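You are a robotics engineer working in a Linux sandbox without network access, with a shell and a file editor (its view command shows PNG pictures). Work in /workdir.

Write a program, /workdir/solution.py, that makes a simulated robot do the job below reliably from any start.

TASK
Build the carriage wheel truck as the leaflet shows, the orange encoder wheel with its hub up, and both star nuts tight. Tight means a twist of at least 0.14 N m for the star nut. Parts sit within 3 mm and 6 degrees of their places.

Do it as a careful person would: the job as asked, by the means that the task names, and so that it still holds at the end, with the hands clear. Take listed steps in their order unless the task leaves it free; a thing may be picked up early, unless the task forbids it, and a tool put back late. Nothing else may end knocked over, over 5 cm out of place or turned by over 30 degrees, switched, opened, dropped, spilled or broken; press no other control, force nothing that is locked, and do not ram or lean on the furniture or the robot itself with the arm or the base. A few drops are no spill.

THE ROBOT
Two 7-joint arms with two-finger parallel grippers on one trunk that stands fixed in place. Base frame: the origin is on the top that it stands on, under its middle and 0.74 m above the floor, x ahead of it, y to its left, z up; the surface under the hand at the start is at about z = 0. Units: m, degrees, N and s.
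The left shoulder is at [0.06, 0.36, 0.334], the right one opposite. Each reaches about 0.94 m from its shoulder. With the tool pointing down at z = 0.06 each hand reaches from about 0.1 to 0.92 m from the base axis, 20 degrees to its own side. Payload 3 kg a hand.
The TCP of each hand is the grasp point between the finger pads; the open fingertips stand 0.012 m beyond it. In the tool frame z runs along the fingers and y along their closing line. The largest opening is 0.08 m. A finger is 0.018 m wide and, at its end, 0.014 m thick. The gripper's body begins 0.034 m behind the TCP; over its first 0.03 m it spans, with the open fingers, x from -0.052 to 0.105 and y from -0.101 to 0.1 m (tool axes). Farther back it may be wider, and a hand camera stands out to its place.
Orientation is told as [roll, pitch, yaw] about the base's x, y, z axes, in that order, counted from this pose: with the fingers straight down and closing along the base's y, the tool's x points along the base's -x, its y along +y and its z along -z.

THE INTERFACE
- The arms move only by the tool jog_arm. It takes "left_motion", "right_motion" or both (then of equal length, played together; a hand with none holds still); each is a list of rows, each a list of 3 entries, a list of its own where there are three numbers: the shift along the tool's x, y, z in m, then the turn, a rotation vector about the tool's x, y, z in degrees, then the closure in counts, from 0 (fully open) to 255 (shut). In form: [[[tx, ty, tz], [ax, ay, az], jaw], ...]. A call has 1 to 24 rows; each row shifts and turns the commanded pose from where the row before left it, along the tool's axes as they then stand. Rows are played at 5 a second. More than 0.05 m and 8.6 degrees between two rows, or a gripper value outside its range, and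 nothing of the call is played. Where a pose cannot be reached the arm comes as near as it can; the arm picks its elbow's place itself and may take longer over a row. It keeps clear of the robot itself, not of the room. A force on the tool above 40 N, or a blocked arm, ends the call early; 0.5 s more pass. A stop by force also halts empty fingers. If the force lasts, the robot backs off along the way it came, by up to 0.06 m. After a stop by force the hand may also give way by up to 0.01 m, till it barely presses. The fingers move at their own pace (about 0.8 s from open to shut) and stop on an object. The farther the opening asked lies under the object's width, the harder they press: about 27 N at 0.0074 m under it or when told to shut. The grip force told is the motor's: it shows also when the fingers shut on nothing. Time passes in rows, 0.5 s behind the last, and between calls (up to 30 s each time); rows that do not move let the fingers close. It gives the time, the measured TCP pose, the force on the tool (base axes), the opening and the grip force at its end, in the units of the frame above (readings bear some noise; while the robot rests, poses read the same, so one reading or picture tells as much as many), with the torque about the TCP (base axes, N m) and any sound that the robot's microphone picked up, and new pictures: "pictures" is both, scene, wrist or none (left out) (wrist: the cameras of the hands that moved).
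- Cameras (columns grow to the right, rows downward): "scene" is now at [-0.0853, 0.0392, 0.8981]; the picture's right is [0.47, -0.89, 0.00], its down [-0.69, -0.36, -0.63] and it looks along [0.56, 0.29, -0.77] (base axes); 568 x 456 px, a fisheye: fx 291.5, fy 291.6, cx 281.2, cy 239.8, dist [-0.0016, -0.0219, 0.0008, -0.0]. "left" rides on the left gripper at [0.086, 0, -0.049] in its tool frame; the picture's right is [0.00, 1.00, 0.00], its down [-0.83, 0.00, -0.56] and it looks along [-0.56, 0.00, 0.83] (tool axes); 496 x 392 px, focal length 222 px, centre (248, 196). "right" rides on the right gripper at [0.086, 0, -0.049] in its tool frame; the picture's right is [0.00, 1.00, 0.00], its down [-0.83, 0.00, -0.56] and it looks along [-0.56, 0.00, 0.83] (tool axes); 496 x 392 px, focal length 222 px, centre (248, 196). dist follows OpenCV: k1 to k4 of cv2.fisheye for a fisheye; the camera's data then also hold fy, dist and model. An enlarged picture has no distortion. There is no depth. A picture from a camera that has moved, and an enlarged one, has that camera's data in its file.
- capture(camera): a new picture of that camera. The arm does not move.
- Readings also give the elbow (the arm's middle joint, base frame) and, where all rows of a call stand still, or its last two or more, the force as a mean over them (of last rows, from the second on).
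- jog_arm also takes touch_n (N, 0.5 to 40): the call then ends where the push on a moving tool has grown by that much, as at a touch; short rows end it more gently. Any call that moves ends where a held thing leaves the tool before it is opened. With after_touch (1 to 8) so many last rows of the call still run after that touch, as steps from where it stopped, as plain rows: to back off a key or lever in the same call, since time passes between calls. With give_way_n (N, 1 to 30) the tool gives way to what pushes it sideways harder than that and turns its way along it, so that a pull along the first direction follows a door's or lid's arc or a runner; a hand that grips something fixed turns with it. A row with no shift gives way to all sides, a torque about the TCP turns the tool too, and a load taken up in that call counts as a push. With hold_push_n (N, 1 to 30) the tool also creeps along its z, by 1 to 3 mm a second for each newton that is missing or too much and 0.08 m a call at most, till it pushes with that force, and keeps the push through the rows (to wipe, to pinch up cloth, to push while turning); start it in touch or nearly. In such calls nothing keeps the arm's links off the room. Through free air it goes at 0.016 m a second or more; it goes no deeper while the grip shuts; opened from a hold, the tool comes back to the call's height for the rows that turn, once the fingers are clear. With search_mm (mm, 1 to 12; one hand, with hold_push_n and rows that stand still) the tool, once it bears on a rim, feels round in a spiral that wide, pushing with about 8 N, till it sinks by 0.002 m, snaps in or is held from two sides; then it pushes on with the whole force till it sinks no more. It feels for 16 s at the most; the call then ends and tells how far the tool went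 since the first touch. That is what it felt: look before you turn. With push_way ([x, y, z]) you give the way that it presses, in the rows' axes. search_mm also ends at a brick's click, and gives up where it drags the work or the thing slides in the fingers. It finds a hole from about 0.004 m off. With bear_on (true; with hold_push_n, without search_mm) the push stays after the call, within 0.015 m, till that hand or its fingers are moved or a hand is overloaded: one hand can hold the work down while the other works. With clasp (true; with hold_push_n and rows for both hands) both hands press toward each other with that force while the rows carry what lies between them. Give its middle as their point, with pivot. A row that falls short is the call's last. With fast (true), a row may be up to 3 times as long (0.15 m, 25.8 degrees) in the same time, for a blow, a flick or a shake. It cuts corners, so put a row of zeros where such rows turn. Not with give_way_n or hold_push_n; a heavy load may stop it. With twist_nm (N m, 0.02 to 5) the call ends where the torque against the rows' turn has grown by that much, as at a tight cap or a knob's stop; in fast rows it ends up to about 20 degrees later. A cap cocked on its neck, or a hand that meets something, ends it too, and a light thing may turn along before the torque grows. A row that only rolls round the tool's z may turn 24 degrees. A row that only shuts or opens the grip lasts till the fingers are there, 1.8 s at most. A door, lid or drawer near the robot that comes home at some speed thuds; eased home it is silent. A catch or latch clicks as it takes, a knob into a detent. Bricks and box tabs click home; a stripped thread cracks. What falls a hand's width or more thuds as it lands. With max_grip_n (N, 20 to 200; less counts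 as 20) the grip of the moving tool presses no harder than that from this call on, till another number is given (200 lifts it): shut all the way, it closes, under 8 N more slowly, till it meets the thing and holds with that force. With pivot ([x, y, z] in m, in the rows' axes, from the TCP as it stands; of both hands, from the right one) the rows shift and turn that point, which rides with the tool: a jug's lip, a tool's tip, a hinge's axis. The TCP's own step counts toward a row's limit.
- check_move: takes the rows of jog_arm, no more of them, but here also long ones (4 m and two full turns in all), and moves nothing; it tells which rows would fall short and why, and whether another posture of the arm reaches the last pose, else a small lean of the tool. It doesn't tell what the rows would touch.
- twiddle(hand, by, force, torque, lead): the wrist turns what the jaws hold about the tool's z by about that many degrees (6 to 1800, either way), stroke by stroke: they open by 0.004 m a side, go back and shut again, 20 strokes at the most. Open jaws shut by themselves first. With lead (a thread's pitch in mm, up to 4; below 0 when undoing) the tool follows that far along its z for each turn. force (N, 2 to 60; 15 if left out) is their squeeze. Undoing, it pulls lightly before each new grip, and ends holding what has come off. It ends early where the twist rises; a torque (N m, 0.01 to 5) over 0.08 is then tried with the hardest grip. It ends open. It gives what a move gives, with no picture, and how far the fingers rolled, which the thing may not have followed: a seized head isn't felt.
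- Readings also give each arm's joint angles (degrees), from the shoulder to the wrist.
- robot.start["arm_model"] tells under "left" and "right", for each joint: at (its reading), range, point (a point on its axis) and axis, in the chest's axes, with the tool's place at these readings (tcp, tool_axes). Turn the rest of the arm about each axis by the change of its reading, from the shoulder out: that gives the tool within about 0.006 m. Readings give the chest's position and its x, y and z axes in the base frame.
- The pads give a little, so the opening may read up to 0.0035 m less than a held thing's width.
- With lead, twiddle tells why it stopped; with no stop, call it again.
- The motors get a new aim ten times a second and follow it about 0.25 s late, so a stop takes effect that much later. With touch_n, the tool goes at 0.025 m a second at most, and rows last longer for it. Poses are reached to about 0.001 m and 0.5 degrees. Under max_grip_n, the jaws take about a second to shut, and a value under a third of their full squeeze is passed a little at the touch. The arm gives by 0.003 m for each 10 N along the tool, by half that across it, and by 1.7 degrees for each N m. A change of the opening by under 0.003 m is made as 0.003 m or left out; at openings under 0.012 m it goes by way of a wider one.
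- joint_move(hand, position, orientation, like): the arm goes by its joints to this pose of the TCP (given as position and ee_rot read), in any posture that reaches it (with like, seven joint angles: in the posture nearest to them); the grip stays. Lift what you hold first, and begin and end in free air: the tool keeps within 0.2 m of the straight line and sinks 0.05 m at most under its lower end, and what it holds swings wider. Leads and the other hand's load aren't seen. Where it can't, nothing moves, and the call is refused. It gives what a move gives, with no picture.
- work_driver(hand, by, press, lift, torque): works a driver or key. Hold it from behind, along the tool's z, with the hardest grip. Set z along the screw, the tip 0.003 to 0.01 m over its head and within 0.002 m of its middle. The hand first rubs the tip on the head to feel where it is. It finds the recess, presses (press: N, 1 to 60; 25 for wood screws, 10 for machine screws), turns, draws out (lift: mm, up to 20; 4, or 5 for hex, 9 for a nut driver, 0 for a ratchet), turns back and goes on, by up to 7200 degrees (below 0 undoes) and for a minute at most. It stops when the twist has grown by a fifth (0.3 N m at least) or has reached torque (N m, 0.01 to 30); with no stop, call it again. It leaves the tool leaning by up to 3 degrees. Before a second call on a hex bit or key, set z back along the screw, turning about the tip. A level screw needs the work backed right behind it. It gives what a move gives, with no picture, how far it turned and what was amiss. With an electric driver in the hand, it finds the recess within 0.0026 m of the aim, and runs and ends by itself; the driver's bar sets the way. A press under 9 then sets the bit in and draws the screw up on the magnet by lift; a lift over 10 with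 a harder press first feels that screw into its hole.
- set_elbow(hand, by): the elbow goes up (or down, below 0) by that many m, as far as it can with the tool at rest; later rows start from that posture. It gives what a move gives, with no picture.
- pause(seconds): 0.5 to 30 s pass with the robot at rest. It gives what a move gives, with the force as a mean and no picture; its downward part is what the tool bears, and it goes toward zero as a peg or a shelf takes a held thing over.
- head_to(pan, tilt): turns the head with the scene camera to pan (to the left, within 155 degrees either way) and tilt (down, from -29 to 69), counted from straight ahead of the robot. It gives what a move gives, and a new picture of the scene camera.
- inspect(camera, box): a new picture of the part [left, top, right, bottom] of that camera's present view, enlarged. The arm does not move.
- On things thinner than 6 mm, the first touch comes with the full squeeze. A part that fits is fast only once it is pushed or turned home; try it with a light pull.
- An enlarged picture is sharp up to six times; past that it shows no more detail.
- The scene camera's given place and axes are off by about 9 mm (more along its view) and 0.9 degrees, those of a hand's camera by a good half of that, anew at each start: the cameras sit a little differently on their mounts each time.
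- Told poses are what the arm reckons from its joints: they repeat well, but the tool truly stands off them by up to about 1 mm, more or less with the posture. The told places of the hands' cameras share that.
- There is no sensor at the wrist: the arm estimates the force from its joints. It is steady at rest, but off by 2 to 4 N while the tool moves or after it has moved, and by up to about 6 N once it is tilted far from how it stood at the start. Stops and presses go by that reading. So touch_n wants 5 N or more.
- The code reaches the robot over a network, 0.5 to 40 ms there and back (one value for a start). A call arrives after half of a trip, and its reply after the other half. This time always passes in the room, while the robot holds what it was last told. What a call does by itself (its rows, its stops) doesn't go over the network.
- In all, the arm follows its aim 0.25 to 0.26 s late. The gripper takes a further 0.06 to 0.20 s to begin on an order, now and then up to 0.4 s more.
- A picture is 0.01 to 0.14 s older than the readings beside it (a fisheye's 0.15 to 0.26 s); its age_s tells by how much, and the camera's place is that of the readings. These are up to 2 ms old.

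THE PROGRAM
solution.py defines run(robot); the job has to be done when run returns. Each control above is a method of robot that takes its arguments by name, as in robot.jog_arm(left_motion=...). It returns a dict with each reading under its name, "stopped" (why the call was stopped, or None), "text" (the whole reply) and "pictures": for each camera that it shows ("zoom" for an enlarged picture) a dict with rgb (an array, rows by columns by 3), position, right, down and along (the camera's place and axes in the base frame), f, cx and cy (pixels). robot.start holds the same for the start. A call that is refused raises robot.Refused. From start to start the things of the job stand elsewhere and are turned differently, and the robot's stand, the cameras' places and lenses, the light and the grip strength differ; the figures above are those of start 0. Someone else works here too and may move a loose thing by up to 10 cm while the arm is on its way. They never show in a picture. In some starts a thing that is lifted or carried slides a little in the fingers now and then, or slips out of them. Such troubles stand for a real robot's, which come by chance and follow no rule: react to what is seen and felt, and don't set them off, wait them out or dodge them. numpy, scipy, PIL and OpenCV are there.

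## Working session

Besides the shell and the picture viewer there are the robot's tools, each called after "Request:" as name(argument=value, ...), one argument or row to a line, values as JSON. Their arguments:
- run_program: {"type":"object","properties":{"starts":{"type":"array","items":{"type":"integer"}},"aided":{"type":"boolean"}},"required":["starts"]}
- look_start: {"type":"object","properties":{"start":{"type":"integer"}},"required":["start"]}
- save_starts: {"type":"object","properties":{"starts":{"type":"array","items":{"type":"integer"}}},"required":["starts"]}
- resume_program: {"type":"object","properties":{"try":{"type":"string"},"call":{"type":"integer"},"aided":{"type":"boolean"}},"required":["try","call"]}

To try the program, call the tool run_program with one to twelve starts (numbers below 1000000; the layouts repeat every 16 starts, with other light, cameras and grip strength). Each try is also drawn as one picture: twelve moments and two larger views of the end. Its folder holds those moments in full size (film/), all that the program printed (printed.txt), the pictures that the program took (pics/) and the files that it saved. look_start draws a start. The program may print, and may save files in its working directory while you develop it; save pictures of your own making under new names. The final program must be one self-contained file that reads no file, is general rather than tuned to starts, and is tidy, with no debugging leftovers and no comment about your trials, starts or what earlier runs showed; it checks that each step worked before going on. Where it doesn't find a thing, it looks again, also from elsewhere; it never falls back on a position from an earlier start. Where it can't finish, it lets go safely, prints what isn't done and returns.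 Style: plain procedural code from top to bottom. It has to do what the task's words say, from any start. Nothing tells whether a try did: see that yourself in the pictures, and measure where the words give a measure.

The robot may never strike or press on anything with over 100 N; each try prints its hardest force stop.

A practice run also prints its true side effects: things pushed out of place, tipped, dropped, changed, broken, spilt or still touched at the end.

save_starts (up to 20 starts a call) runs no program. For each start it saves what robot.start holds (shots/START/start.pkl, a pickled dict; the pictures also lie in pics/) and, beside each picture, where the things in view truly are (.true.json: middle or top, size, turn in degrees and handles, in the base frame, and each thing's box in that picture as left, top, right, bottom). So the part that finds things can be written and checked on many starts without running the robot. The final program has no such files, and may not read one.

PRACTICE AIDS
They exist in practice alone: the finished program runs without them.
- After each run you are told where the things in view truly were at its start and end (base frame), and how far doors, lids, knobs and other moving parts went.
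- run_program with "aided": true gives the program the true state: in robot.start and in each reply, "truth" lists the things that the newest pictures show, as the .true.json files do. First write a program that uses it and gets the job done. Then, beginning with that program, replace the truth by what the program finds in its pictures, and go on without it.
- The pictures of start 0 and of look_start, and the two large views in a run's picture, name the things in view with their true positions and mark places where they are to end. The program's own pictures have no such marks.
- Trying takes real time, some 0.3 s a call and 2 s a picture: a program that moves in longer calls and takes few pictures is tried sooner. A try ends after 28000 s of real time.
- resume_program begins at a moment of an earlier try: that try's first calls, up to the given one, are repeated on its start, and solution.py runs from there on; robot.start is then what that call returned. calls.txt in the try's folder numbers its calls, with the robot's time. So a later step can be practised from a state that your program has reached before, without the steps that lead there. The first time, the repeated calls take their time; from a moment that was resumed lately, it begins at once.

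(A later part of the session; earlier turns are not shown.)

```bash
cd /workdir/dev; cat p5_arm.py p6_plan.py
```

```text
# ---------------------------------------------------------------- moving the arms
# A pose is [x, y, z, yaw, lean]. The yaw is not wrapped, so it also tells how far the wrist is wound.

SIDE = {"left": 1, "right": -1}
TRAVEL_Z = 0.12
ARMS = {}
WORLD = {}


class Trouble(Exception):
    """Something did not work and has to be tried anew."""


def pose_of(place, yaw, lean=0.0):
    return np.array([*place, yaw, lean], float)


def raised(pose, z=TRAVEL_Z):
    return pose_of(at(pose, z), *pose[3:])


def backed(pose, distance):
    """The pose that far back along the fingers."""
    return pose_of(pose[:3] - distance * tool_axes(*pose[3:])[:, 2], *pose[3:])


def heading(hand, place):
    """The direction from an arm's base to a place."""
    return bearing((place[0] - 0.06, place[1] - 0.36 * SIDE[hand]))


def wound(hand, place, yaw):
    """About the angle of the last joint."""
    return SIDE[hand] * (yaw - heading(hand, place))


def note(reply):
    for hand, arm in ARMS.items():
        place = np.array(reply[hand + "_position"])
        axes = Rotation.from_euler("xyz", reply[hand + "_ee_rot"], degrees=True).as_matrix() @ TOOL_DOWN
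        rough_yaw = heading(hand, place) + SIDE[hand] * reply[hand + "_joint angles"][6]
        yaw = rough_yaw + wrap(bearing(axes[:, 1]) - 90 - rough_yaw)
        arm.update(place=place, axes=axes, opening=reply[hand + "_width"],
                   pose=pose_of(place, yaw, np.degrees(np.arctan2(axes[2, 0], -axes[2, 2]))))
    return reply


def settle(robot):
    note(robot.pause(seconds=0.5))


def steps(start, goals, shift, angle):
    """Poses on the way through some goals, no farther apart than this."""
    poses = []
    for goal in goals:
        way = goal - start
        count = int(max(1, np.ceil(np.linalg.norm(way[:3]) / shift), np.ceil(np.linalg.norm(way[3:]) / angle)))
        poses += [start + way * (i + 1) / count for i in range(count)]
        start = goal
    return poses


def rows_through(hand, poses):
    place, axes, rows = ARMS[hand]["place"], ARMS[hand]["axes"], []
    for pose in poses:
        goal = tool_axes(*pose[3:])
        rows.append([((pose[:3] - place) @ axes).tolist(), turn_vector(axes.T @ goal).tolist(), ARMS[hand]["jaw"]])
        place, axes = pose[:3], goal
    return rows


def is_empty(hand):
    """Whether the fingers are shut farther than any part lets them."""
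    return ARMS[hand]["opening"] < 0.012


def check_grip(hand):
    if ARMS[hand]["held"] and is_empty(hand):
        raise Trouble(f"the {ARMS[hand]['held']['kind']} has slipped out of the fingers")


def jog(robot, hand, rows, **options):
    """Plays rows. Tells whether they ran to their end."""
    reply = note(robot.jog_arm(**{hand + "_motion": rows}, **options))
    if "left the tool" in reply["text"]:
        settle(robot)
    check_grip(hand)
    return not reply["stopped"] and "stopped in row" not in reply["text"]


def move(robot, hand, *goals):
    """Moves in straight lines through some goals."""
    for goal in goals:
        poses = steps(ARMS[hand]["pose"], [goal], 0.04, 7.5)
        if not jog(robot, hand, rows_through(hand, poses[:24])):
            raise Trouble("a move was stopped")
        miss = ARMS[hand]["pose"] - poses[:24][-1]
        if np.linalg.norm(miss[:3]) > 0.008 or np.abs(miss[3:]).max() > 3:
            raise Trouble("the arm fell short")
        if len(poses) > 24:
            move(robot, hand, goal)


def why_not(robot, hand, goals):
    """Why the arm could not go through some goals, or None if it can."""
    try:
        rows = rows_through(hand, steps(ARMS[hand]["pose"], goals, 1.0, 45))
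        text = robot.check_move(**{hand + "_motion": rows})["text"]
    except robot.Refused as refusal:
        return str(refusal)
    return text if "short" in text else None


def rise(robot, hand, *goals):
    """Moves up through some goals, or a little beside them where the robot's own body is in the way."""
    swerves = [pose_of(size * turn([0, 0, way])[:, 0], 0) for size in (0.005, 0.015) for way in range(0, 360, 60)]
    ways = ([goal + swerve for goal in goals] for swerve in [0] + swerves)
    move(robot, hand, *next((way for way in ways if not why_not(robot, hand, way)), goals))


def shift(robot, hand, way, step=0.004, **options):
    """Shifts the tool without turning it. Tells whether it went all the way."""
    arm = ARMS[hand]
    count = int(np.clip(np.ceil(np.linalg.norm(way) / step), 1, 24))
    return jog(robot, hand, [[(np.asarray(way) @ arm["axes"] / count).tolist(), [0, 0, 0], arm["jaw"]]] * count, **options)


def aim(robot, hand, point, target, tolerance):
    """Brings a point of the tool over a target by small corrections."""
    arm = ARMS[hand]
    for _ in range(8):
        miss = target - arm["place"] - arm["axes"] @ point
        if np.hypot(*miss[:2]) < tolerance and abs(miss[2]) < 0.0012:
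            break
        shift(robot, hand, 0.65 * miss)
        settle(robot)


def set_jaws(robot, hand, opening, **options):
    ARMS[hand]["jaw"] = int(round(255 * (1 - min(opening, 0.08) / 0.08)))
    jog(robot, hand, [[[0, 0, 0], [0, 0, 0], ARMS[hand]["jaw"]]], **options)


def grip(robot, hand, kind, force):
    """Shuts the fingers on a part."""
    set_jaws(robot, hand, 0.0, max_grip_n=force)
    settle(robot)
    return fits_fingers(hand, kind)


def fits_fingers(hand, kind):
    """Whether the fingers stand as far apart as a part is wide."""
    return abs(ARMS[hand]["opening"] + 0.001 - KINDS[kind]["width"]) < 0.004


def hub(hand, z, yaw=None, lean=0.0):
    """A pose in the open middle of the table."""
    place = (0.36, 0.12 * SIDE[hand], z)
    return pose_of(place, heading(hand, place) if yaw is None else yaw, lean)


def park_pose(hand):
    return pose_of((0.33, 0.7 * SIDE[hand], 0.42), 45 * SIDE[hand])


def park(robot, hand):
    """Takes an arm to its side of the table, out of the head camera's view."""
    if not ARMS[hand]["parked"]:
        way = find_way(robot, hand, [hub(hand, 0.3)])
        move(robot, hand, *(way or [raised(ARMS[hand]["pose"], 0.3), hub(hand, 0.3)]), park_pose(hand))
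        ARMS[hand]["parked"] = True


def use(robot, hand):
    """Makes this the working arm."""
    for other in ARMS:
        if other != hand:
            park(robot, other)
    if ARMS[hand]["parked"]:
        ARMS[hand]["parked"] = False
        move(robot, hand, hub(hand, 0.3))
    if not ARMS[hand]["calibrated"]:
        calibrate(robot, hand)


# ---------------------------------------------------------------- the hand cameras

CAMERA_PLACE = np.array([0.086, 0.0, -0.049])
CAMERA_AXES = turn([0, -34.25, 0]) @ turn([0, 0, 90])


def hand_view(robot, hand, points=None, margin=8):
    """A picture from a hand camera, enlarged round some points if any are given."""
    arm = ARMS[hand]
    camera = dict(place=arm["place"] + arm["axes"] @ arm["mount"][0], axes=arm["axes"] @ arm["mount"][1])
    if points is None:
        picture = robot.capture(camera=hand)["pictures"][hand]
    else:
        pixels, size = project({**arm["lens"], **camera}, points), np.array(arm["lens"]["rgb"].shape[1::-1])
        low, high = (pixels.min(0) - margin).clip(0, size), (pixels.max(0) + margin).clip(0, size)
        half = size / 2 * np.clip(((high - low) / size).max(), 1 / 6, 1)
        middle = np.clip((low + high) / 2, half, size - half)
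        box = [int(round(edge)) for edge in (*(middle - half), *(middle + half))]
        picture = robot.inspect(camera=hand, box=box)["pictures"]["zoom"]
    return dict({key: picture[key] for key in ("rgb", "f", "cx", "cy")}, **camera,
                tool=(arm["place"], arm["axes"], arm["opening"]))


def calibrate(robot, hand):
    """Finds how the camera truly sits on the hand, from where it sees the finger pads."""
    arm = ARMS[hand]
    set_jaws(robot, hand, 0.08)

    def sight(sides, margin):
        pads = np.vstack([box_corners(0.0095, 0.006, -0.007, 0.012) + [0, side * (arm["opening"] / 2 + 0.005), 0]
                          for side in sides])
        view = hand_view(robot, hand, pads @ arm["axes"].T + arm["place"], margin)
        del view["tool"]
        return dict(view, place=CAMERA_PLACE, axes=CAMERA_AXES), pad_model(arm["opening"])

    for attempt in range(4):
        settle(robot)
        arm["mount"], spread = (CAMERA_PLACE, CAMERA_AXES), [0.005] * 3 + [0.6] * 3
        both = sight((-1, 1), 45)
        depths = [(-CAMERA_PLACE * k, np.eye(3)) for k in np.arange(-0.22, 0.23, 0.02)]
        place, axes, _ = fit_pose([both], *slide_onto_edges(*both, depths, 60), spread, (8, 5, 3))
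        arm["mount"] = axes.T @ (CAMERA_PLACE - place), axes.T @ CAMERA_AXES
        place, axes, share = fit_pose([sight((-1,), 6), sight((1,), 6)], place, np.eye(3), spread, (15, 8, 4, 3))
        arm["mount"] = axes.T @ (CAMERA_PLACE - place), axes.T @ CAMERA_AXES
        if share > 0.9 - 0.1 * attempt:
            arm["calibrated"] = True
            return
        move(robot, hand, hub(hand, 0.3, heading(hand, arm["place"]) - SIDE[hand] * (45 + 45 * attempt), 15))
    raise Trouble("the finger pads were not seen")


# ---------------------------------------------------------------- keeping clear of things

def pillar(xy, radius, top):
    """Points on the top and the side of an upright cylinder."""
    rings = [(r, top) for r in np.arange(radius, 0, -0.008)] + [(radius, z) for z in np.arange(top, 0, -0.012)[1:]]
    return np.vstack([arc_edge(r, z, "", count=max(6, int(r / 0.0012)), centre=xy)[0] for r, z in rings])


def sheet(place, axes, half_x, half_y, spacing=0.009):
    x, y = np.meshgrid(*[np.linspace(-half, half, int(2 * half / spacing) + 2) for half in (half_x, half_y)])
    return place + np.stack([x.ravel(), y.ravel()], 1) @ axes[:, :2].T


def part_points(kind, place, axes):
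    shape = KINDS[kind]
    if kind == "bar":
        return sheet(place + shape["height"] * axes[:, 2], axes, *shape["half"])
    return pillar((0, 0), shape["half"][0], shape["height"]) @ axes.T + place


def seat_place(seat):
    """Where the underside of a part belongs."""
    place, yaw = WORLD["plate"]
    return place + turn([0, 0, yaw]) @ [seat["stud"] * STUD_OFFSET, 0, seat["z"]]


def support(place):
    """The height of the top on which a loose part would lie at a place."""
    if WORLD["plate"] is None:
        return 0.0
    x, y, _ = np.abs((place - WORLD["plate"][0]) @ turn([0, 0, WORLD["plate"][1]]))
    tops = [PLATE_TOP if x < 0.12 and y < 0.04 else 0.0]
    for seat in WORLD["seats"]:
        on_wheel = seat["kind"] == "wheel" and apart(place, seat_place(seat)) < 0.026
        on_bar = seat["kind"] == "bar" and x < 0.098 and y < 0.013
        if seat["filled"] and (on_wheel or on_bar):
            tops.append(seat["z"] + KINDS[seat["kind"]]["height"])
    return max(tops)


def wanted(kind):
    return sum(seat["kind"] == kind and not seat["filled"] for seat in WORLD["seats"])


def likely_parts(kind):
    """The loose parts of a kind, no more of them than are still wanted."""
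    parts = [part for part in WORLD["loose"] if part["kind"] == kind]
    return sorted(parts, key=lambda part: -part["score"])[:wanted(kind)]


def obstacles(but=None):
    """Points on everything that stands on the table. With a part: all but that part and what it lies on."""
    points = [pillar((0, 0), 0.05, 0.06), sheet(np.array([0.015, 0, 0.1]), np.eye(3), 0.05, 0.025)]
    points += [part_points(part["kind"], part["place"], part_axes(part)) for part in WORLD["loose"] if part is not but
               and (part["score"] > 1.5 or any(part is likely for likely in likely_parts(part["kind"])))]
    if WORLD["leaflet"] is not None:
        edge, axes = WORLD["leaflet"][0], turn([0, 0, WORLD["leaflet"][1]])
        for slope in (-1, 1):
            middle = edge + axes @ [0.092 + 0.052 * slope + WORLD["leeway"], 0, 0.135]
            points.append(sheet(middle, axes @ turn([0, 70 * slope, 0]), 0.145, 0.22, 0.014))
    if WORLD["plate"] is not None:
        axes = turn([0, 0, WORLD["plate"][1]])
        points.append(sheet(WORLD["plate"][0] + PLATE_TOP * UP, axes, 0.12, 0.04))
        points += [pillar(seat_place(dict(stud=stud, z=0)), 0.004, STUD_TOP if stud else PIN_TOP) for stud in (-1, 0, 1)]
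        points += [part_points(seat["kind"], seat_place(seat), axes) for seat in WORLD["seats"] if seat["filled"]]
    points = np.vstack(points)
    return points[(points - but["place"]) @ but["tilt"][:, 2] > 0.002] if but else points


def hand_boxes(opening):
    """Low and high corners, in the tool frame, of boxes round the fingers, body, camera and wrist."""
    y = opening / 2
    return np.array([[[-0.010, y, -0.008], [0.010, y + 0.013, 0.012]], [[-0.010, -y - 0.013, -0.008], [0.010, -y, 0.012]],
                     [[-0.012, y, -0.036], [0.012, y + 0.026, -0.008]], [[-0.012, -y - 0.026, -0.036], [0.012, -y, -0.008]],
                     [[-0.028, -0.105, -0.17], [0.028, 0.105, -0.034]], [[-0.055, -0.022, -0.10], [0.108, 0.022, -0.044]],
                     [[-0.055, -0.055, -0.30], [0.055, 0.055, -0.10]]])


def gap(points, boxes):
    outside = np.maximum(0, np.maximum(boxes[:, None, 0] - points, points - boxes[:, None, 1]))
    return np.sqrt((outside ** 2).sum(-1).min(initial=1.0))


def clearance(poses, opening, points, held=None):
    """The least distance from the hand, and from what it holds, to the points."""
    boxes, least = hand_boxes(opening), 1.0
    for pose in poses:
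        near = (points[np.hypot(*(points[:, :2] - pose[:2]).T) < 0.25] - pose[:3]) @ tool_axes(*pose[3:])
        least = min(least, gap(near, boxes))
        if held:
            corners = kind_corners(held["kind"], 0, np.eye(3))
            least = min(least, gap((near - held["place"]) @ held["axes"], corners[None, [0, -1]]))
    return least


def alike(poses, pose):
    return (np.abs(poses - pose) < [0.05, 0.05, 1, 25, 8]).all(-1)


def shun(hand, pose):
    """Notes that a pose did not work, so that others are preferred from now on."""
    ARMS[hand]["shunned"] = np.vstack([ARMS[hand]["shunned"], pose])


def strain(hand, pose):
    """How awkward a pose is for an arm: 0 is easy, infinity is out of reach."""
    fingers = tool_axes(*pose[3:])[:, 2]
    flange = pose[:3] - 0.21 * fingers
    reach = flange - [0.06, 0.36 * SIDE[hand], 0.333]
    wrist = np.hypot(reach @ fingers, np.linalg.norm(np.cross(reach, fingers)) - 0.088)
    angle, other_arm = wound(hand, pose, pose[3]), apart(flange, (0.06, -0.36 * SIDE[hand]))
    if not (0.16 < wrist < 0.68 and -200 < angle < 110 and other_arm > 0.14):
        return np.inf
    crowding = 40 * max(0, 0.215 - wrist) + 15 * max(0, 0.3 - other_arm)
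    return crowding + wrist + ((angle + 25) / 130) ** 2 + abs(pose[4]) / 20 + 1.5 * alike(ARMS[hand]["shunned"], pose).sum()


def find_way(robot, hand, goals):
    """A clear way to the first goal from which the arm can go on through the others, or None."""
    arm, goal = ARMS[hand], goals[0]
    start, points = arm["pose"], obstacles()

    def middle(pose):
        return hub(hand, max(TRAVEL_Z, goal[2]), pose[3] - heading(hand, pose) + hub(hand, 0)[3], pose[4])

    for way in ([goal], [middle(goal), goal], [middle(start), middle(goal), goal]):
        if clearance(steps(start, way, 0.02, 10), arm["opening"], points, arm["held"]) > 0.005:
            reason = why_not(robot, hand, way + goals[1:])
            if not reason:
                return way
            if "no clear posture" in reason:
                break
    return None


def first(entry):
    return entry[0]


def rank(hand, options, opening, points, least=0.002):
    """Cost and poses of the options whose poses are clear of the points, the best first."""
    ranked = []
    for poses in options:
        cost = max(strain(hand, pose) for pose in poses)
        if cost < np.inf:
            room = clearance(steps(poses[0], poses, 0.025, 15), opening, points)
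            if room > least:
                ranked.append((cost + 2 * max(0, 1 - room / 0.025) ** 2 + 4 * max(0, 1 - room / 0.01), poses))
    return sorted(ranked, key=first)


def go_to_best(robot, hand, ranked):
    """Goes to the first pose of the best option that the arm can follow. Returns that option, or None."""
    ranked = list(ranked)
    for _ in range(min(len(ranked), 50)):
        _, poses = ranked.pop(0)
        way = find_way(robot, hand, poses)
        if way:
            move(robot, hand, *way)
            return poses
        shun(hand, poses[-1])
        ranked = sorted(((cost + 1.5 * alike(other[-1], poses[-1]), other) for cost, other in ranked), key=first)
    return None


def send_best_hand(robot, rankings, opening):
    """Takes the hand with the best option to its first pose. Returns that hand and option, or twice None."""
    for hand in sorted((hand for hand in rankings if rankings[hand]),
                       key=lambda hand: min(map(first, rankings[hand])) + 0.3 * ARMS[hand]["parked"]):
        use(robot, hand)
        set_jaws(robot, hand, opening)
        poses = go_to_best(robot, hand, sorted(rankings[hand], key=first))
        if poses:
            return hand, poses
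    return None, None


def yaws_at(hand, place, period=None, phase=0.0):
    """The yaws that the wrist allows at a place: every 15 degrees, or those that repeat a phase."""
    middle = heading(hand, place) - 45 * SIDE[hand]
    if period is None:
        return middle + np.arange(-150, 151, 15)
    nearest = middle + wrap(phase - middle, period)
    return [yaw for yaw in nearest + period * np.arange(-1, 2) if abs(yaw - middle) < 156]
```

```bash
cd /workdir/dev; cat p7_look.py
```

```text
# ---------------------------------------------------------------- looking for things

def take_stock(top):
    """Replaces what is known of the loose parts by what a top view shows."""
    sure, eye = cv2.erode(top["seen"].astype(np.uint8), np.ones((41, 41)), borderValue=0), top["eye"]

    def in_line(place, z):
        """Where the line of sight through a part with its underside here meets one with its underside at z."""
        return at(eye + (place - eye) * (eye[2] - 0.01 - z) / (eye[2] - 0.01 - place[2]), z)

    def covered(part):
        ends = [-0.08, 0, 0.08] if part["kind"] == "bar" else [0]
        points = in_line(part["place"], 0) + np.outer(ends, turn([0, 0, part["yaw"]])[:, 0])
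        pixels = ((points[:, :2] - top["corner"]) * 1000).astype(int)
        return ((pixels >= 0) & (pixels < sure.shape)).all() and sure[tuple(pixels.T)].all()

    def mounted(part):
        return any(seat["filled"] and seat["kind"] == part["kind"] and
                   apart(in_line(part["place"], seat["z"]), seat_place(seat)) < KINDS[seat["kind"]]["half"][0] + 0.005
                   for seat in WORLD["seats"])

    found = []
    for part in find_parts(top, "wheel" in WORLD["dropped"]):
        on_table = part["place"][0] > -0.02 and apart(part["place"], (0, 0)) > 0.055
        if on_table and not mounted(part) and not behind_leaflet(WORLD["leaflet"], eye, part["place"]):
            places = [in_line(part["place"], z) for z in (0.062, 0.042, PLATE_TOP, 0.0)]
            part["place"] = next(place for place in places if support(place) > place[2] - 0.001)
            if part["place"][2] == 0 or part["kind"] in WORLD["dropped"]:
                found.append(part)
    WORLD["loose"] = found + [old for old in WORLD["loose"] if not covered(old) and not any(
        new["kind"] == old["kind"] and apart(new["place"], old["place"]) < 0.02 for new in found)]
    return found


def survey(robot):
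    """Looks over the whole table with the head camera."""
    for hand in ARMS:
        park(robot, hand)

    def head_view(picture):
        return dict({key: picture[key] for key in ("rgb", "f", "cx", "cy", "dist") if key in picture},
                    place=np.array(picture["position"]) + WORLD["head_error"],
                    axes=np.array([picture["right"], picture["down"], picture["along"]]).T)

    whole, views = head_view(note(robot.head_to(pan=0, tilt=66))["pictures"]["scene"]), []
    for xs in ((-0.08, 0.3), (0.24, 0.66)):
        for ys in ((-0.6, -0.16), (-0.22, 0.22), (0.16, 0.6)):
            pixels = project(whole, [(x, y, 0) for x in xs for y in ys]).clip(0, whole["rgb"].shape[1::-1])
            box = [int(edge) for edge in (*pixels.min(0), *pixels.max(0))]
            views.append(head_view(robot.inspect(camera="scene", box=box)["pictures"]["zoom"]))
    top = top_view(views, -0.06, 0.68, -0.58, 0.58)
    WORLD["leaflet"] = find_leaflet(top) or WORLD["leaflet"]
    for place, yaw in plates_in(top):
        move_plate(place, yaw, 0.012)
    take_stock(top)


def plates_in(top):
    return [plate for plate in find_plates(top) if not behind_leaflet(WORLD["leaflet"], top["eye"], plate[0])]


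def move_plate(place, yaw, tolerance=0.0):
    """Notes where the plate is, keeping the names of its ends."""
    old_place, old_yaw = WORLD["plate"] or (place, yaw)
    if WORLD["plate"] is None or apart(place, old_place) + 0.002 * abs(wrap(yaw - old_yaw, 180)) >= tolerance:
        WORLD.update(plate=(place, old_yaw + wrap(yaw - old_yaw, 180)), measured_by=None)


def go_above(robot, hand, spot, stands):
    """Takes a hand camera above a spot, at one of some heights and leans, to another pose each time.

    Tells whether it got there.
    """
    options = [[pose_of(at(spot, z), yaw, lean)] for z, lean in stands for yaw in yaws_at(hand, spot)]
    if not go_to_best(robot, hand, rank(hand, options, 0.08, obstacles())):
        return False
    settle(robot)
    shun(hand, ARMS[hand]["pose"])
    return True


def look_down(robot, hand, spot):
    """Looks round a spot with a hand camera."""
    x, y = spot[:2]
    if not go_above(robot, hand, spot, [(0.22, 15), (0.22, 30), (0.3, 15), (0.3, 30)]):
        return
    views = [hand_view(robot, hand), hand_view(robot, hand, box_corners(0.1, 0.1, 0, 0.02) + [x, y, 0])]
    top = top_view(views, max(-0.06, x - 0.3), x + 0.3, max(-0.6, y - 0.3), min(0.6, y + 0.3))
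    for place, yaw in plates_in(top):
        move_plate(place, yaw, 0.02)
    take_stock(top)


def look_about(robot, is_found):
    """Looks with the hand cameras, also where the arms hide the table from the head, until a thing is found."""
    for spot in ((0.34, 0.47), (0.34, -0.47), (0.2, -0.1), (0.2, 0.1), (0.42, 0.25), (0.42, -0.25)):
        if not is_found():
            hand = "left" if spot[1] > 0 else "right"
            use(robot, hand)
            look_down(robot, hand, spot)


def plate_views(hand):
    """Poses with the camera over the plate, and the whole plate in its picture."""
    place, plate_yaw = WORLD["plate"]
    options = []
    for skew, lean, z in [(s, lean, z) for s in (0, -20, 20, -45, 45) for lean in (0, 15, 30) for z in (0.135, 0.17)]:
        for yaw in yaws_at(hand, place, 180, plate_yaw + 90 + skew):
            axes = tool_axes(yaw, lean)
            eye = place - turn([0, 0, yaw])[:, 0] * (0.033 - 0.002 * lean)
            pose = pose_of(at(eye - axes @ ARMS[hand]["mount"][0], z), yaw, lean)
            options.append((strain(hand, pose) + abs(skew) / 15 + 10 * z, [pose]))
    return sorted((option for option in options if option[0] < np.inf), key=first)


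def see_plate(robot, hand):
    """Goes over the plate and measures where it is."""
    for _ in range(4):
        if not go_to_best(robot, hand, plate_views(hand)):
            raise Trouble("the plate is out of reach")
        settle(robot)
        old, yaw = WORLD["plate"]
        view = hand_view(robot, hand, box_corners(0.125, 0.045, 0, 0.014) @ turn([0, 0, yaw]).T + old, 12)
        patches = find_plates(top_view([view], old[0] - 0.2, old[0] + 0.2, old[1] - 0.2, old[1] + 0.2))
        for place, yaw in [(old, yaw)] + patches:
            place, axes, _ = fit_pose([(view, plate_model(rough=True))], place, turn([0, 0, yaw]),
                                      [0.01, 0.01, 1e-5, 1e-4, 1e-4, 3], (20, 8))
            place, axes, _ = fit_pose([(view, plate_model())], at(place, 0.0), axes,
                                      [0.005, 0.005, 0.001, 1e-4, 1e-4, 2], (6, 3, 3))
            ends, sides = (edge_share(view, plate_model(ends, not ends), place, axes) for ends in (True, False))
            if ends > 0.15 and sides > 0.25:
                move_plate(place, bearing(axes[:, 0]))
                if apart(place, old) < 0.012:
                    WORLD["measured_by"] = hand
                    return
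                break
        else:
            shun(hand, ARMS[hand]["pose"])
            patches = [patch for patch in patches if apart(patch[0], old) < 0.15]
            if patches:
                move_plate(*patches[0])
            else:
                look_down(robot, hand, old)
    raise Trouble("the plate could not be measured")


def plate_stays(robot, hand):
    """Whether the plate's edges are still where they were measured."""
    place, yaw = WORLD["plate"]
    return fit_pose([(hand_view(robot, hand), plate_model(rough=True))], place, turn([0, 0, yaw]),
                    [0.002, 0.002, 0.001, 1e-4, 1e-4, 0.5], (5, 3))[2] > 0.25


def fit_part(view, model, poses, reach, perched):
    """Fits a part, from the likeliest of some trial poses at one height. Only a perched one may tilt or rise."""
    eye, place = view["place"], poses[0][0]
    pixels = int(np.clip(reach * view["f"] / np.linalg.norm(place - eye), 4, 90))
    start, axes = slide_onto_edges(view, model, poses, pixels)
    start = eye + (start - eye) * (place - eye)[2] / (start - eye)[2]
    if perched:
        return fit_pose([(view, model)], start, axes, [0.01, 0.01, 0.01, 10, 10, 4], (16, 10, 6, 3, 3))
    return fit_pose([(view, model)], start, axes, [0.003, 0.003, 0.0004, 1e-4, 1e-4, 4], (12, 6, 3, 3))


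def move_part(part, place, axes):
    yaw = bearing(axes[:, 0])
    part.update(place=place, yaw=yaw, tilt=axes @ turn([0, 0, -yaw]))


def see_part(robot, hand, part, reach):
    """Measures a part that is within reach of its known place. Tells whether it is there."""
    kind, place, axes = part["kind"], part["place"], part_axes(part)
    view = hand_view(robot, hand, kind_corners(kind, place, axes), 6 + 1000 * reach)
    spins = {"nut": np.arange(0, 51, 5.7), "bar": np.arange(-3, 3.1, 0.5)}.get(kind, [0])
    poses = [(place, axes @ turn([0, 0, spin])) for spin in spins]
    place, axes, share = fit_part(view, KINDS[kind]["model"], poses, reach, part["perched"])
    seen = share > (0.7 if kind == "bar" else 0.45)
    if seen:
        move_part(part, place, axes)
    return seen


def upright_fits(view, part):
    """Fits of a part as lying flat and as perched on something: share, place, axes, and whether it is perched."""
    shape, place = KINDS[part["kind"]], part["place"]
    spins = {"nut": np.arange(0, 51, 10.3), "bar": np.arange(-3, 3.1, 1.5)}.get(part["kind"], [0])
    for angle, perched in ((0, False), (0, True), (12, True), (24, True), (36, True)):
        tilts = [turn(angle * turn([0, 0, part["yaw"] + way])[:, 0]) for way in range(0, 360 if angle else 1, 45)]
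        lifted = place + shape["half"][0] * np.sin(np.radians(angle)) * UP
        poses = [(lifted, tilt @ turn([0, 0, part["yaw"] + spin])) for tilt in tilts for spin in spins]
        found, axes, share = fit_part(view, shape["model"], poses, 0.012, perched)
        if not perched or found[2] > place[2] + 0.002:
            yield share - 0.1 * perched, found, axes, perched


def overturned_fits(view, part):
    """Fits of a part as lying on its side or upside down: share, the middle of its widest piece, and its axis.

    The rough outline is fitted in a smaller picture, where it fits more easily and so counts for less.
    """
    kind, shape = part["kind"], KINDS[part["kind"]]
    small = dict({key: view[key] for key in ("place", "axes", "tool")}, **{key: view[key] / 2 for key in ("f", "cx", "cy")},
                 rgb=cv2.resize(view["rgb"], None, fx=0.5, fy=0.5, interpolation=cv2.INTER_AREA))
    for angle in shape["rests"]:
        sin, cos = np.sin(np.radians(angle)), np.cos(np.radians(angle))
        middle = np.mean(shape["drums"][0][1:]) * UP
        height = max(radius * sin + (middle[2] - high) * cos for radius, _, high in shape["drums"])
        yaws = range(0, 51, 6) if angle == 180 else range(0, 360, 10)
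        turns = [turn([0, 0, yaw]) @ turn([0, angle, 0]) for yaw in yaws]
        poses = [(part["place"] + height * UP - axes @ middle, axes) for axes in turns]
        rough = kind != "nut" or angle < 180
        sight = (small, outline_model(kind)) if rough else (view, nut_model)
        place, axes, share = fit_part(*sight, poses, shape["half"][0] + 0.003, False)
        yield share - 0.15 * rough, place + axes @ middle, axes[:, 2]


def forget(part):
    WORLD["loose"] = [other for other in WORLD["loose"] if other is not part]


def see_again(robot, hand, part):
    """Looks at a loose part and its surroundings from above. Tells whether it is still about there."""
    (x, y, _), span = part["place"], 0.2 if part["kind"] == "bar" else 0.13
    found = take_stock(top_view([hand_view(robot, hand)], x - span, x + span, y - span, y + span))
    forget(part)
    for new in found:
        if new["kind"] == part["kind"] and apart(new["place"], (x, y)) < 0.025:
            forget(new)
            if not part["perched"]:
                part.update(place=new["place"], yaw=new["yaw"], score=new["score"])
            break
    if not see_part(robot, hand, part, 0.01):
        return False
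    WORLD["loose"].append(part)
    return True


def see_held(robot, hand):
    """Measures how the part sits in the fingers. Tells whether that could be made out."""
    arm, held = ARMS[hand], ARMS[hand]["held"]
    check_grip(hand)
    shape = KINDS[held["kind"]]
    corners = kind_corners(held["kind"], held["place"], held["axes"])
    view = hand_view(robot, hand, corners @ arm["axes"].T + arm["place"], 12)
    view.update(place=arm["mount"][0], axes=arm["mount"][1], tool=(np.zeros(3), np.eye(3), arm["opening"]))
    sight, middle = (view, shape["model"]), (0, 0, shape["height"] / 2)
    spin = 3 if held["kind"] == "nut" else 0.5
    place, axes, share = fit_pose([sight], held["place"], held["axes"], [0.0005, 0.001, 0.0005, 0.1, 0.5, spin], (8, 4, 3), middle)
    if share < 0.8 * held["share"]:
        centre = held["place"] + held["axes"] @ middle
        trials = [(centre + depth * (centre - view["place"]) - turn([0, tilt, 0]) @ held["axes"] @ middle,
                   turn([0, tilt, 0]) @ held["axes"]) for tilt in range(-24, 25, 3) for depth in np.arange(-0.06, 0.1, 0.02)]
        slid = fit_pose([sight], *slide_onto_edges(*sight, trials, 70), [0.002, 0.001, 0.002, 0.1, 3, spin], (10, 6, 3, 3), middle)
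        if slid[2] > max(share + 0.15, 0.7 * held["share"]):
            place, axes, share = slid
    if share > 0.4:
        held.update(place=place, axes=axes, share=share)
    return share > 0.4


def upright_lean(held):
    """The lean of the tool at which the held part is upright."""
    return np.degrees(np.arctan2(held["axes"][0, 2], -held["axes"][2, 2]))


def see_seat(robot, hand, seat):
    """How far above its seat a part is on its stud, or None if it is not there."""
    see_plate(robot, hand)
    place, yaw = seat_place(seat), WORLD["plate"][1]
    corners = kind_corners(seat["kind"], place, turn([0, 0, yaw]))
    view = hand_view(robot, hand, np.vstack([corners, corners + (STUD_TOP - seat["z"]) * UP]), 6)
    spins = np.arange(0, 51, 8.5) if seat["kind"] == "nut" else [0]
    fits = [fit_pose([(view, KINDS[seat["kind"]]["model"])], place + z * UP, turn([0, 0, yaw + spin]),
                     [0.0004, 0.0004, 0.001, 0.3, 0.3, 4], (6, 3))
            for z in np.arange(0, STUD_TOP - seat["z"] + 0.002, 0.002) for spin in spins]
    best, _, share = max(fits, key=lambda fit: fit[2] - 2 * (fit[0][2] - place[2]))
    return best[2] - place[2] if share > 0.35 else None
```

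```bash
cd /workdir/dev; sed -n 1,330p p8_job.py
```

```text
# ---------------------------------------------------------------- picking and placing

def grasp_height(kind, lean):
    """The TCP's height over a part's underside, with the fingertips just clear."""
    return KINDS[kind]["shelf"] + 0.002 + 0.012 * np.cos(np.radians(lean)) + 0.009 * abs(np.sin(np.radians(lean)))


def open_width(kind):
    return KINDS[kind]["width"] + 0.012


def seat_cost(hand, seat, lean):
    """How awkward it would be for a hand with this lean to put a part on."""
    place = seat_place(seat)
    yaws = yaws_at(hand, place, 180 if seat["kind"] == "bar" else None, WORLD["plate"][1])
    strains = [strain(hand, pose_of(at(place, max(place[2] + 0.017, 0.047)), yaw, lean)) for yaw in yaws]
    return min(strains + [8])


def slant(axis, yaw):
    """How far a part's axis leans the way that a tool with this yaw would."""
    return np.degrees(np.arctan2(axis @ turn([0, 0, yaw])[:, 0], axis[2]))


def aside(part):
    """A small step away from whatever a round part nearly touches, so that the fingers get past that."""
    ways = (part["place"] - obstacles(but=part)) * [1, 1, 0]
    way = ways[np.linalg.norm(ways, axis=1) < KINDS[part["kind"]]["half"][1] + 0.013].sum(0)
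    return 0.004 * way / max(np.linalg.norm(way), 1e-9) * (part["kind"] != "bar")


def grasp_pose(part, yaw, lean, offset):
    """The pose that takes a part. This lean is counted from the part's axis."""
    place = part["place"] + grasp_height(part["kind"], lean) * part["tilt"][:, 2]
    across = turn([0, 0, yaw])[:, 0]
    return pose_of(place + across * (offset @ across), yaw, lean + slant(part["tilt"][:, 2], yaw))


def grasp_options(hand, part, seat, points, least):
    """Ranked ways to take a part: above it, where it is measured, and round it. The pads lie along its axis."""
    kind, place, offset, ranked = part["kind"], part["place"], aside(part), []
    if kind == "bar":
        yaws = yaws_at(hand, place, 180, part["yaw"])
    else:
        yaws = [yaw for yaw in (*yaws_at(hand, place), *yaws_at(hand, place, 180, bearing(offset)))
                if abs(part["tilt"][:, 2] @ tool_axes(yaw)[:, 1]) < 0.12]
    for lean in (0, 15) if kind == "bar" else (0, 15, 30, 45):
        grasps = [grasp_pose(part, yaw, lean, offset) for yaw in yaws]
        options = [[raised(backed(grasp, 0.06), TRAVEL_Z + place[2]), backed(grasp, 0.06), grasp]
                   for grasp in grasps if -8 < grasp[4] < 47]
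        later = seat_cost(hand, seat, lean)
        ranked += [(cost + later, poses) for cost, poses in rank(hand, options, open_width(kind), points, least)]
    return sorted(ranked, key=first)


def slide_goals(part, seat, points):
    """Nearby spots to which the bar can slide freely, and where a hand fits round it."""
    low, box = points[points[:, 2] < 0.03] * [1, 1, 0], kind_corners("bar", 0, np.eye(3))[None, [0, -1]]
    start = pose_of(at(part["place"], 0), part["yaw"])

    def room(pose):
        return gap((low - pose[:3]) @ turn([0, 0, pose[3]]), box)

    grid = np.arange(-0.24, 0.25, 0.02)
    ways = [pose_of((x, y, 0), spin) for x in grid for y in grid for spin in range(-45, 46, 15)]
    least = min(0.012, room(start) - 0.001)
    for way in sorted(ways, key=lambda way: np.linalg.norm(way[:4] * [1, 1, 0, 0.002])):
        goal = start + way
        if room(goal) > 0.015 and clearance([raised(goal, 0.014), raised(goal, 0.014) + pose_of((0, 0, 0), 180)], 0.038, points) > 0.015:
            if min(room(pose) for pose in steps(start, [goal], 0.015, 8)) > least:
                moved = dict(part, place=goal[:3], yaw=goal[3])
                if any(cost < 4 for hand in ARMS for cost, _ in grasp_options(hand, moved, seat, points, 0.022)):
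                    yield way


def slide_bar(robot, part, seat):
    """Slides the bar under the fingertips, out of a place that is too narrow for the hand. Tells whether it tried."""
    points, rankings = obstacles(but=part), {hand: [] for hand in ARMS}
    for count, way in zip(range(25), slide_goals(part, seat, points)):
        for hand in ARMS:
            presses = [pose_of(at(part["place"], 0.008 + grasp_height("bar", lean)), yaw, lean)
                       for lean in (0, 15, 30) for yaw in yaws_at(hand, part["place"], 180, part["yaw"] + 90)]
            options = [[raised(press), press, press + way] for press in presses]
            rankings[hand] += [(cost + 0.05 * count, poses) for cost, poses in rank(hand, options, 0.06, points, 0.006)]
    hand, poses = send_best_hand(robot, rankings, 0.06)
    if not hand:
        return False
    settle(robot)
    arm, start = ARMS[hand], pose_of(at(part["place"], 0), part["yaw"])
    if see_again(robot, hand, part) and apart(part["place"], start) < 0.02:
        error = pose_of(at(part["place"] - start[:3], 0), wrap(part["yaw"] - start[3], 180))
        move(robot, hand, raised(poses[1] + error, poses[1][2] + 0.008))
        shift(robot, hand, -0.014 * UP, touch_n=7)
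        path = steps(arm["pose"], [raised(poses[2], arm["pose"][2])], max(0.004, apart(poses[2], arm["pose"]) / 23), 3)
        jog(robot, hand, rows_through(hand, path), hold_push_n=12, push_way=(-UP @ arm["axes"]).tolist())
        part.update(place=at(arm["place"], 0), yaw=part["yaw"] + arm["pose"][3] - (poses[1] + error)[3])
        rise(robot, hand, raised(arm["pose"]))
    return True


def topple(robot, part, axis):
    """Lays a part flat that stands on its rim, by a push of the shut fingertips near its top."""
    place, shape, offset, points = part["place"], KINDS[part["kind"]], aside(part), obstacles(but=part)
    radius, half, rankings = shape["half"][0], shape["height"] / 2, {hand: [] for hand in ARMS}
    for way in (-axis, axis):
        crowded = np.hypot(*(points - place - (half + radius) * way)[:, :2].T).min() < radius
        extra = 10 * crowded + 5 * (part["kind"] == "nut" and way @ axis > 0)
        behind = place + offset - (half + 0.019) * way + (1.4 * radius + 0.0012) * UP
        for hand in ARMS:
            starts = [pose_of(behind + grasp_height("spacer", lean) * UP, yaw, lean) for lean in (0, 15, 30, 45)
                      for phase in (0, 90) for yaw in yaws_at(hand, place, 180, bearing(way) + phase)]
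            options = [[raised(start), start, start + pose_of((half + 0.023) * way, 0)] for start in starts]
            rankings[hand] += [(cost + extra, poses) for cost, poses in rank(hand, options, 0.0, points, 0.001)]
    hand, poses = send_best_hand(robot, rankings, 0.0)
    if hand:
        move(robot, hand, raised(poses[1], poses[1][2] + 0.012))
        for goal in poses[1:]:
            shift(robot, hand, goal[:3] - ARMS[hand]["place"], touch_n=9)
        rise(robot, hand, raised(poses[2]))
        forget(part)
        look_down(robot, hand, place)


def turn_over(robot, part, height, axis):
    """Takes a part that lies face down by its rim, swings it upwards, and stands it on a free spot to fall over."""
    place, radius, points = part["place"], KINDS[part["kind"]]["half"][0], obstacles(but=part)

    def swing(pose):
        """How far from upright the best swing from a grasp leaves the part, and the lean at which it ends."""
        return min((abs(wrap(slant(axis, pose[3]) + end - pose[4])), end) for end in (-27, 50))

    rankings = {}
    for hand in ARMS:
        yaws = yaws_at(hand, place, 180 if axis[2] > -0.9 else None, bearing(axis))
        grasps = [pose_of(place + max(height, grasp_height("spacer", lean)) * UP, yaw, lean)
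                  for lean in (-27, -15, 0, 15, 30, 45, 50) for yaw in yaws]
        options = [[raised(backed(grasp, 0.04)), backed(grasp, 0.04), grasp] for grasp in grasps]
        rankings[hand] = [(cost + swing(poses[2])[0] / 3, poses)
                          for cost, poses in rank(hand, options, 2 * radius + 0.012, points)]
    hand, poses = send_best_hand(robot, rankings, 2 * radius + 0.012)
    if hand:
        move(robot, hand, poses[1])
        if not shift(robot, hand, poses[2][:3] - ARMS[hand]["place"], touch_n=9):
            raise Trouble(f"the fingers did not get round the {part['kind']}")
        grip(robot, hand, part["kind"], 200)
        forget(part)
        axes = tool_axes(0, swing(poses[2])[1]).T
        ARMS[hand]["held"] = dict(kind=part["kind"], place=axes @ UP * -(radius + 0.003), axes=axes)
        rise(robot, hand, raised(poses[2]))
        look_down(robot, hand, put_down(robot, hand))


def study(robot, part):
    """Finds how a part lies that may have fallen. One that is overturned is set upright, and a false one forgotten."""
    hand = min(ARMS, key=lambda hand: 0.2 * ARMS[hand]["parked"] - SIDE[hand] * part["place"][1])
    use(robot, hand)
    part["studied"] = True
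    if not go_above(robot, hand, part["place"], [(0.15, 0), (0.15, 15), (0.22, 30), (0.3, 30)]):
        return
    view = hand_view(robot, hand, kind_corners(part["kind"], part["place"], part_axes(part)), 20)
    share, place, axes, perched = max(upright_fits(view, part), key=first)
    rival, middle, axis = max(overturned_fits(view, part), key=first, default=(0, None, None))
    if max(share, rival) < 0.35:
        forget(part)
    elif rival > share:
        part["place"] = at(middle, part["place"][2])
        if axis[2] > -0.3:
            topple(robot, part, axis)
        else:
            turn_over(robot, part, middle[2] - part["place"][2], axis)
    elif share > 0.55:
        move_part(part, place, axes)
        part["perched"] = perched


def find_kind(robot, kind):
    """The loose parts of a kind, which are looked for if none is known, and studied if one has been dropped."""
    def known():
        for _ in range(10):
            doubtful = [part for part in likely_parts(kind) if kind in WORLD["dropped"] and not part["studied"]]
            if doubtful:
                study(robot, doubtful[0])
        return likely_parts(kind)

    if not known():
        survey(robot)
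    look_about(robot, known)
    return known()


def go_over_part(robot, seat):
    """Takes a hand over a part for this seat. Returns the hand, the part and the poses that take it.

    A part that has fallen onto the plate goes first, before anything covers it. Where no part
    is in reach, the hand may go a little nearer to the leaflet the next time.
    """
    kind = seat["kind"]
    for _ in range(3):
        choices = []
        for part in find_kind(robot, kind):
            least = 0.012 if kind == "bar" and part["place"][2] < 0.003 else 0.002
            for hand in ARMS:
                ranked = grasp_options(hand, part, seat, obstacles(but=part), least)
                if ranked:
                    cost = ranked[0][0] + 0.3 * ARMS[hand]["parked"] - 20 * (part["place"][2] > 0.005)
                    choices.append((cost, hand, part, ranked))
        for _, hand, part, ranked in sorted(choices, key=first):
            use(robot, hand)
            set_jaws(robot, hand, open_width(kind))
            if WORLD["measured_by"] != hand:
                see_plate(robot, hand)
            poses = go_to_best(robot, hand, ranked)
            if poses:
                return hand, part, poses
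        if kind != "bar" or not likely_parts(kind) or not slide_bar(robot, likely_parts(kind)[0], seat):
            break
    WORLD["loose"] = [part for part in WORLD["loose"] if part["kind"] != kind]
    WORLD["leeway"] = min(WORLD["leeway"] + 0.005, 0.015)
    raise Trouble(f"no {kind} was found in reach")


def find_grasp(robot, seat):
    """Measures a part from above. Returns the hand, the part, and the yaw and the lean with which to take it."""
    kind = seat["kind"]
    for _ in range(4):
        hand, part, (_, _, planned) = go_over_part(robot, seat)
        yaw, lean = planned[3], planned[4] - slant(part["tilt"][:, 2], planned[3])
        settle(robot)
        if not see_again(robot, hand, part):
            shun(hand, planned)
            continue
        if kind == "bar":
            yaw += wrap(part["yaw"] - yaw, 180)
        grasp = grasp_pose(part, yaw, lean, aside(part))
        if np.linalg.norm(grasp[:3] - planned[:3]) < 0.025:
            if rank(hand, [[backed(grasp, 0.06), grasp]], open_width(kind), obstacles(but=part)):
                return hand, part, yaw, lean
    raise Trouble(f"no {kind} was where it had been seen")


def pick(robot, seat):
    """Picks up a part for this seat. Returns the hand that holds it."""
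    hand, part, yaw, lean = find_grasp(robot, seat)
    arm, kind, offset = ARMS[hand], seat["kind"], aside(part)
    grasp = grasp_pose(part, yaw, lean, offset)
    move(robot, hand, backed(grasp, 0.06), backed(grasp, 0.035))
    settle(robot)
    if not see_part(robot, hand, part, 0.003):
        raise Trouble(f"the {kind} is no longer there")
    grasp[:3] = grasp_pose(part, yaw, lean, offset)[:3]
    aim(robot, hand, np.zeros(3), backed(grasp, 0.035)[:3], 0.0006)
    shift(robot, hand, grasp[:3] - arm["place"], touch_n=9)
    if arm["place"][2] > grasp[2] + 0.003:
        raise Trouble(f"the fingers did not get round the {kind}")
    gripped = grip(robot, hand, kind, 200)
    forget(part)
    upright = tool_axes(arm["pose"][3], arm["pose"][4] - slant(part["tilt"][:, 2], yaw))
    arm["held"] = dict(kind=kind, place=(part["place"] - arm["place"]) @ arm["axes"] * [1, 0, 1], share=0.6,
                       axes=upright.T @ turn([0, 0, part["yaw"] if kind == "nut" else arm["pose"][3]]))
    if not gripped:
        raise Trouble(f"the {kind} is not gripped as it should be")
    see_held(robot, hand)
    near_post = kind == "bar" and apart(grasp, (0, 0)) < 0.2
    away = pose_of(part["place"] / np.linalg.norm(part["place"]) * 0.025 * near_post, 0)
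    rise(robot, hand, backed(grasp, 0.03) + away, raised(backed(grasp, 0.06), TRAVEL_Z + part["place"][2]) + away)
    return hand


def holding_pose(held, place, yaw):
    """The pose that holds the part upright with its underside at a place."""
    lean = upright_lean(held)
    return pose_of(place - tool_axes(yaw, lean) @ held["place"], yaw, lean)


def seat_options(hand, seat):
    """Ranked ways to put the held part on: above the stud, and as far down as the hand's body lets it go."""
    held, place = ARMS[hand]["held"], seat_place(seat)
    skew = bearing(tool_axes(0, upright_lean(held)) @ held["axes"][:, 0])
    options = []
    for yaw in yaws_at(hand, place, 180 if seat["kind"] == "bar" else None, WORLD["plate"][1] - skew):
        down = holding_pose(held, place + 0.003 * UP, yaw)
        options.append([raised(down), raised(down, max(down[2], STUD_TOP - 0.029))])
    return rank(hand, options, ARMS[hand]["opening"] + 0.006, obstacles())


def underside(hand):
    arm = ARMS[hand]
    return arm["place"] + arm["axes"] @ arm["held"]["place"]


def hover(robot, hand, place, yaw):
    """Holds the part upright and still at a place, however it has come to sit in the fingers."""
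    held = ARMS[hand]["held"]
    for attempt in range(4):
        before = held["place"], upright_lean(held)
        settle(robot)
        if not see_held(robot, hand):
            break
        if attempt and np.linalg.norm(held["place"] - before[0]) < 0.002 and abs(upright_lean(held) - before[1]) < 2:
            return
        if held["kind"] == "bar":
            yaw += wrap(WORLD["plate"][1] - bearing(tool_axes(yaw, upright_lean(held)) @ held["axes"][:, 0]), 180)
        move(robot, hand, holding_pose(held, place, yaw))
    raise Trouble(f"the {held['kind']} has slid too far in the fingers")


def lower(robot, hand, z, step=0.004):
    """Lowers the tool to a height, with light pushes for as long as they get it farther."""
    arm, before = ARMS[hand], np.inf
    while z + 0.001 < arm["place"][2] < before - 0.0007:
        before = arm["place"][2]
        shift(robot, hand, (z - before) * UP, step, touch_n=10)


def goes_on(robot, hand, tip, bottom):
    """Lowers the held part from just over a stud's tip: a nut onto the thread, others on down to a height.

    Tells whether it has gone on. One that meets the tip stops short or tips in the fingers.
    """
    arm, held = ARMS[hand], ARMS[hand]["held"]
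    lean, start, is_nut = upright_lean(held), arm["place"][2], held["kind"] == "nut"
    lower(robot, hand, start - 0.010, 0.002)
    settle(robot)
    if not see_held(robot, hand) or underside(hand)[2] > tip[2] - 0.004:
        return False
    if abs(upright_lean(held) - lean) > (3 if is_nut else 9):
        return False
    if not is_nut:
```

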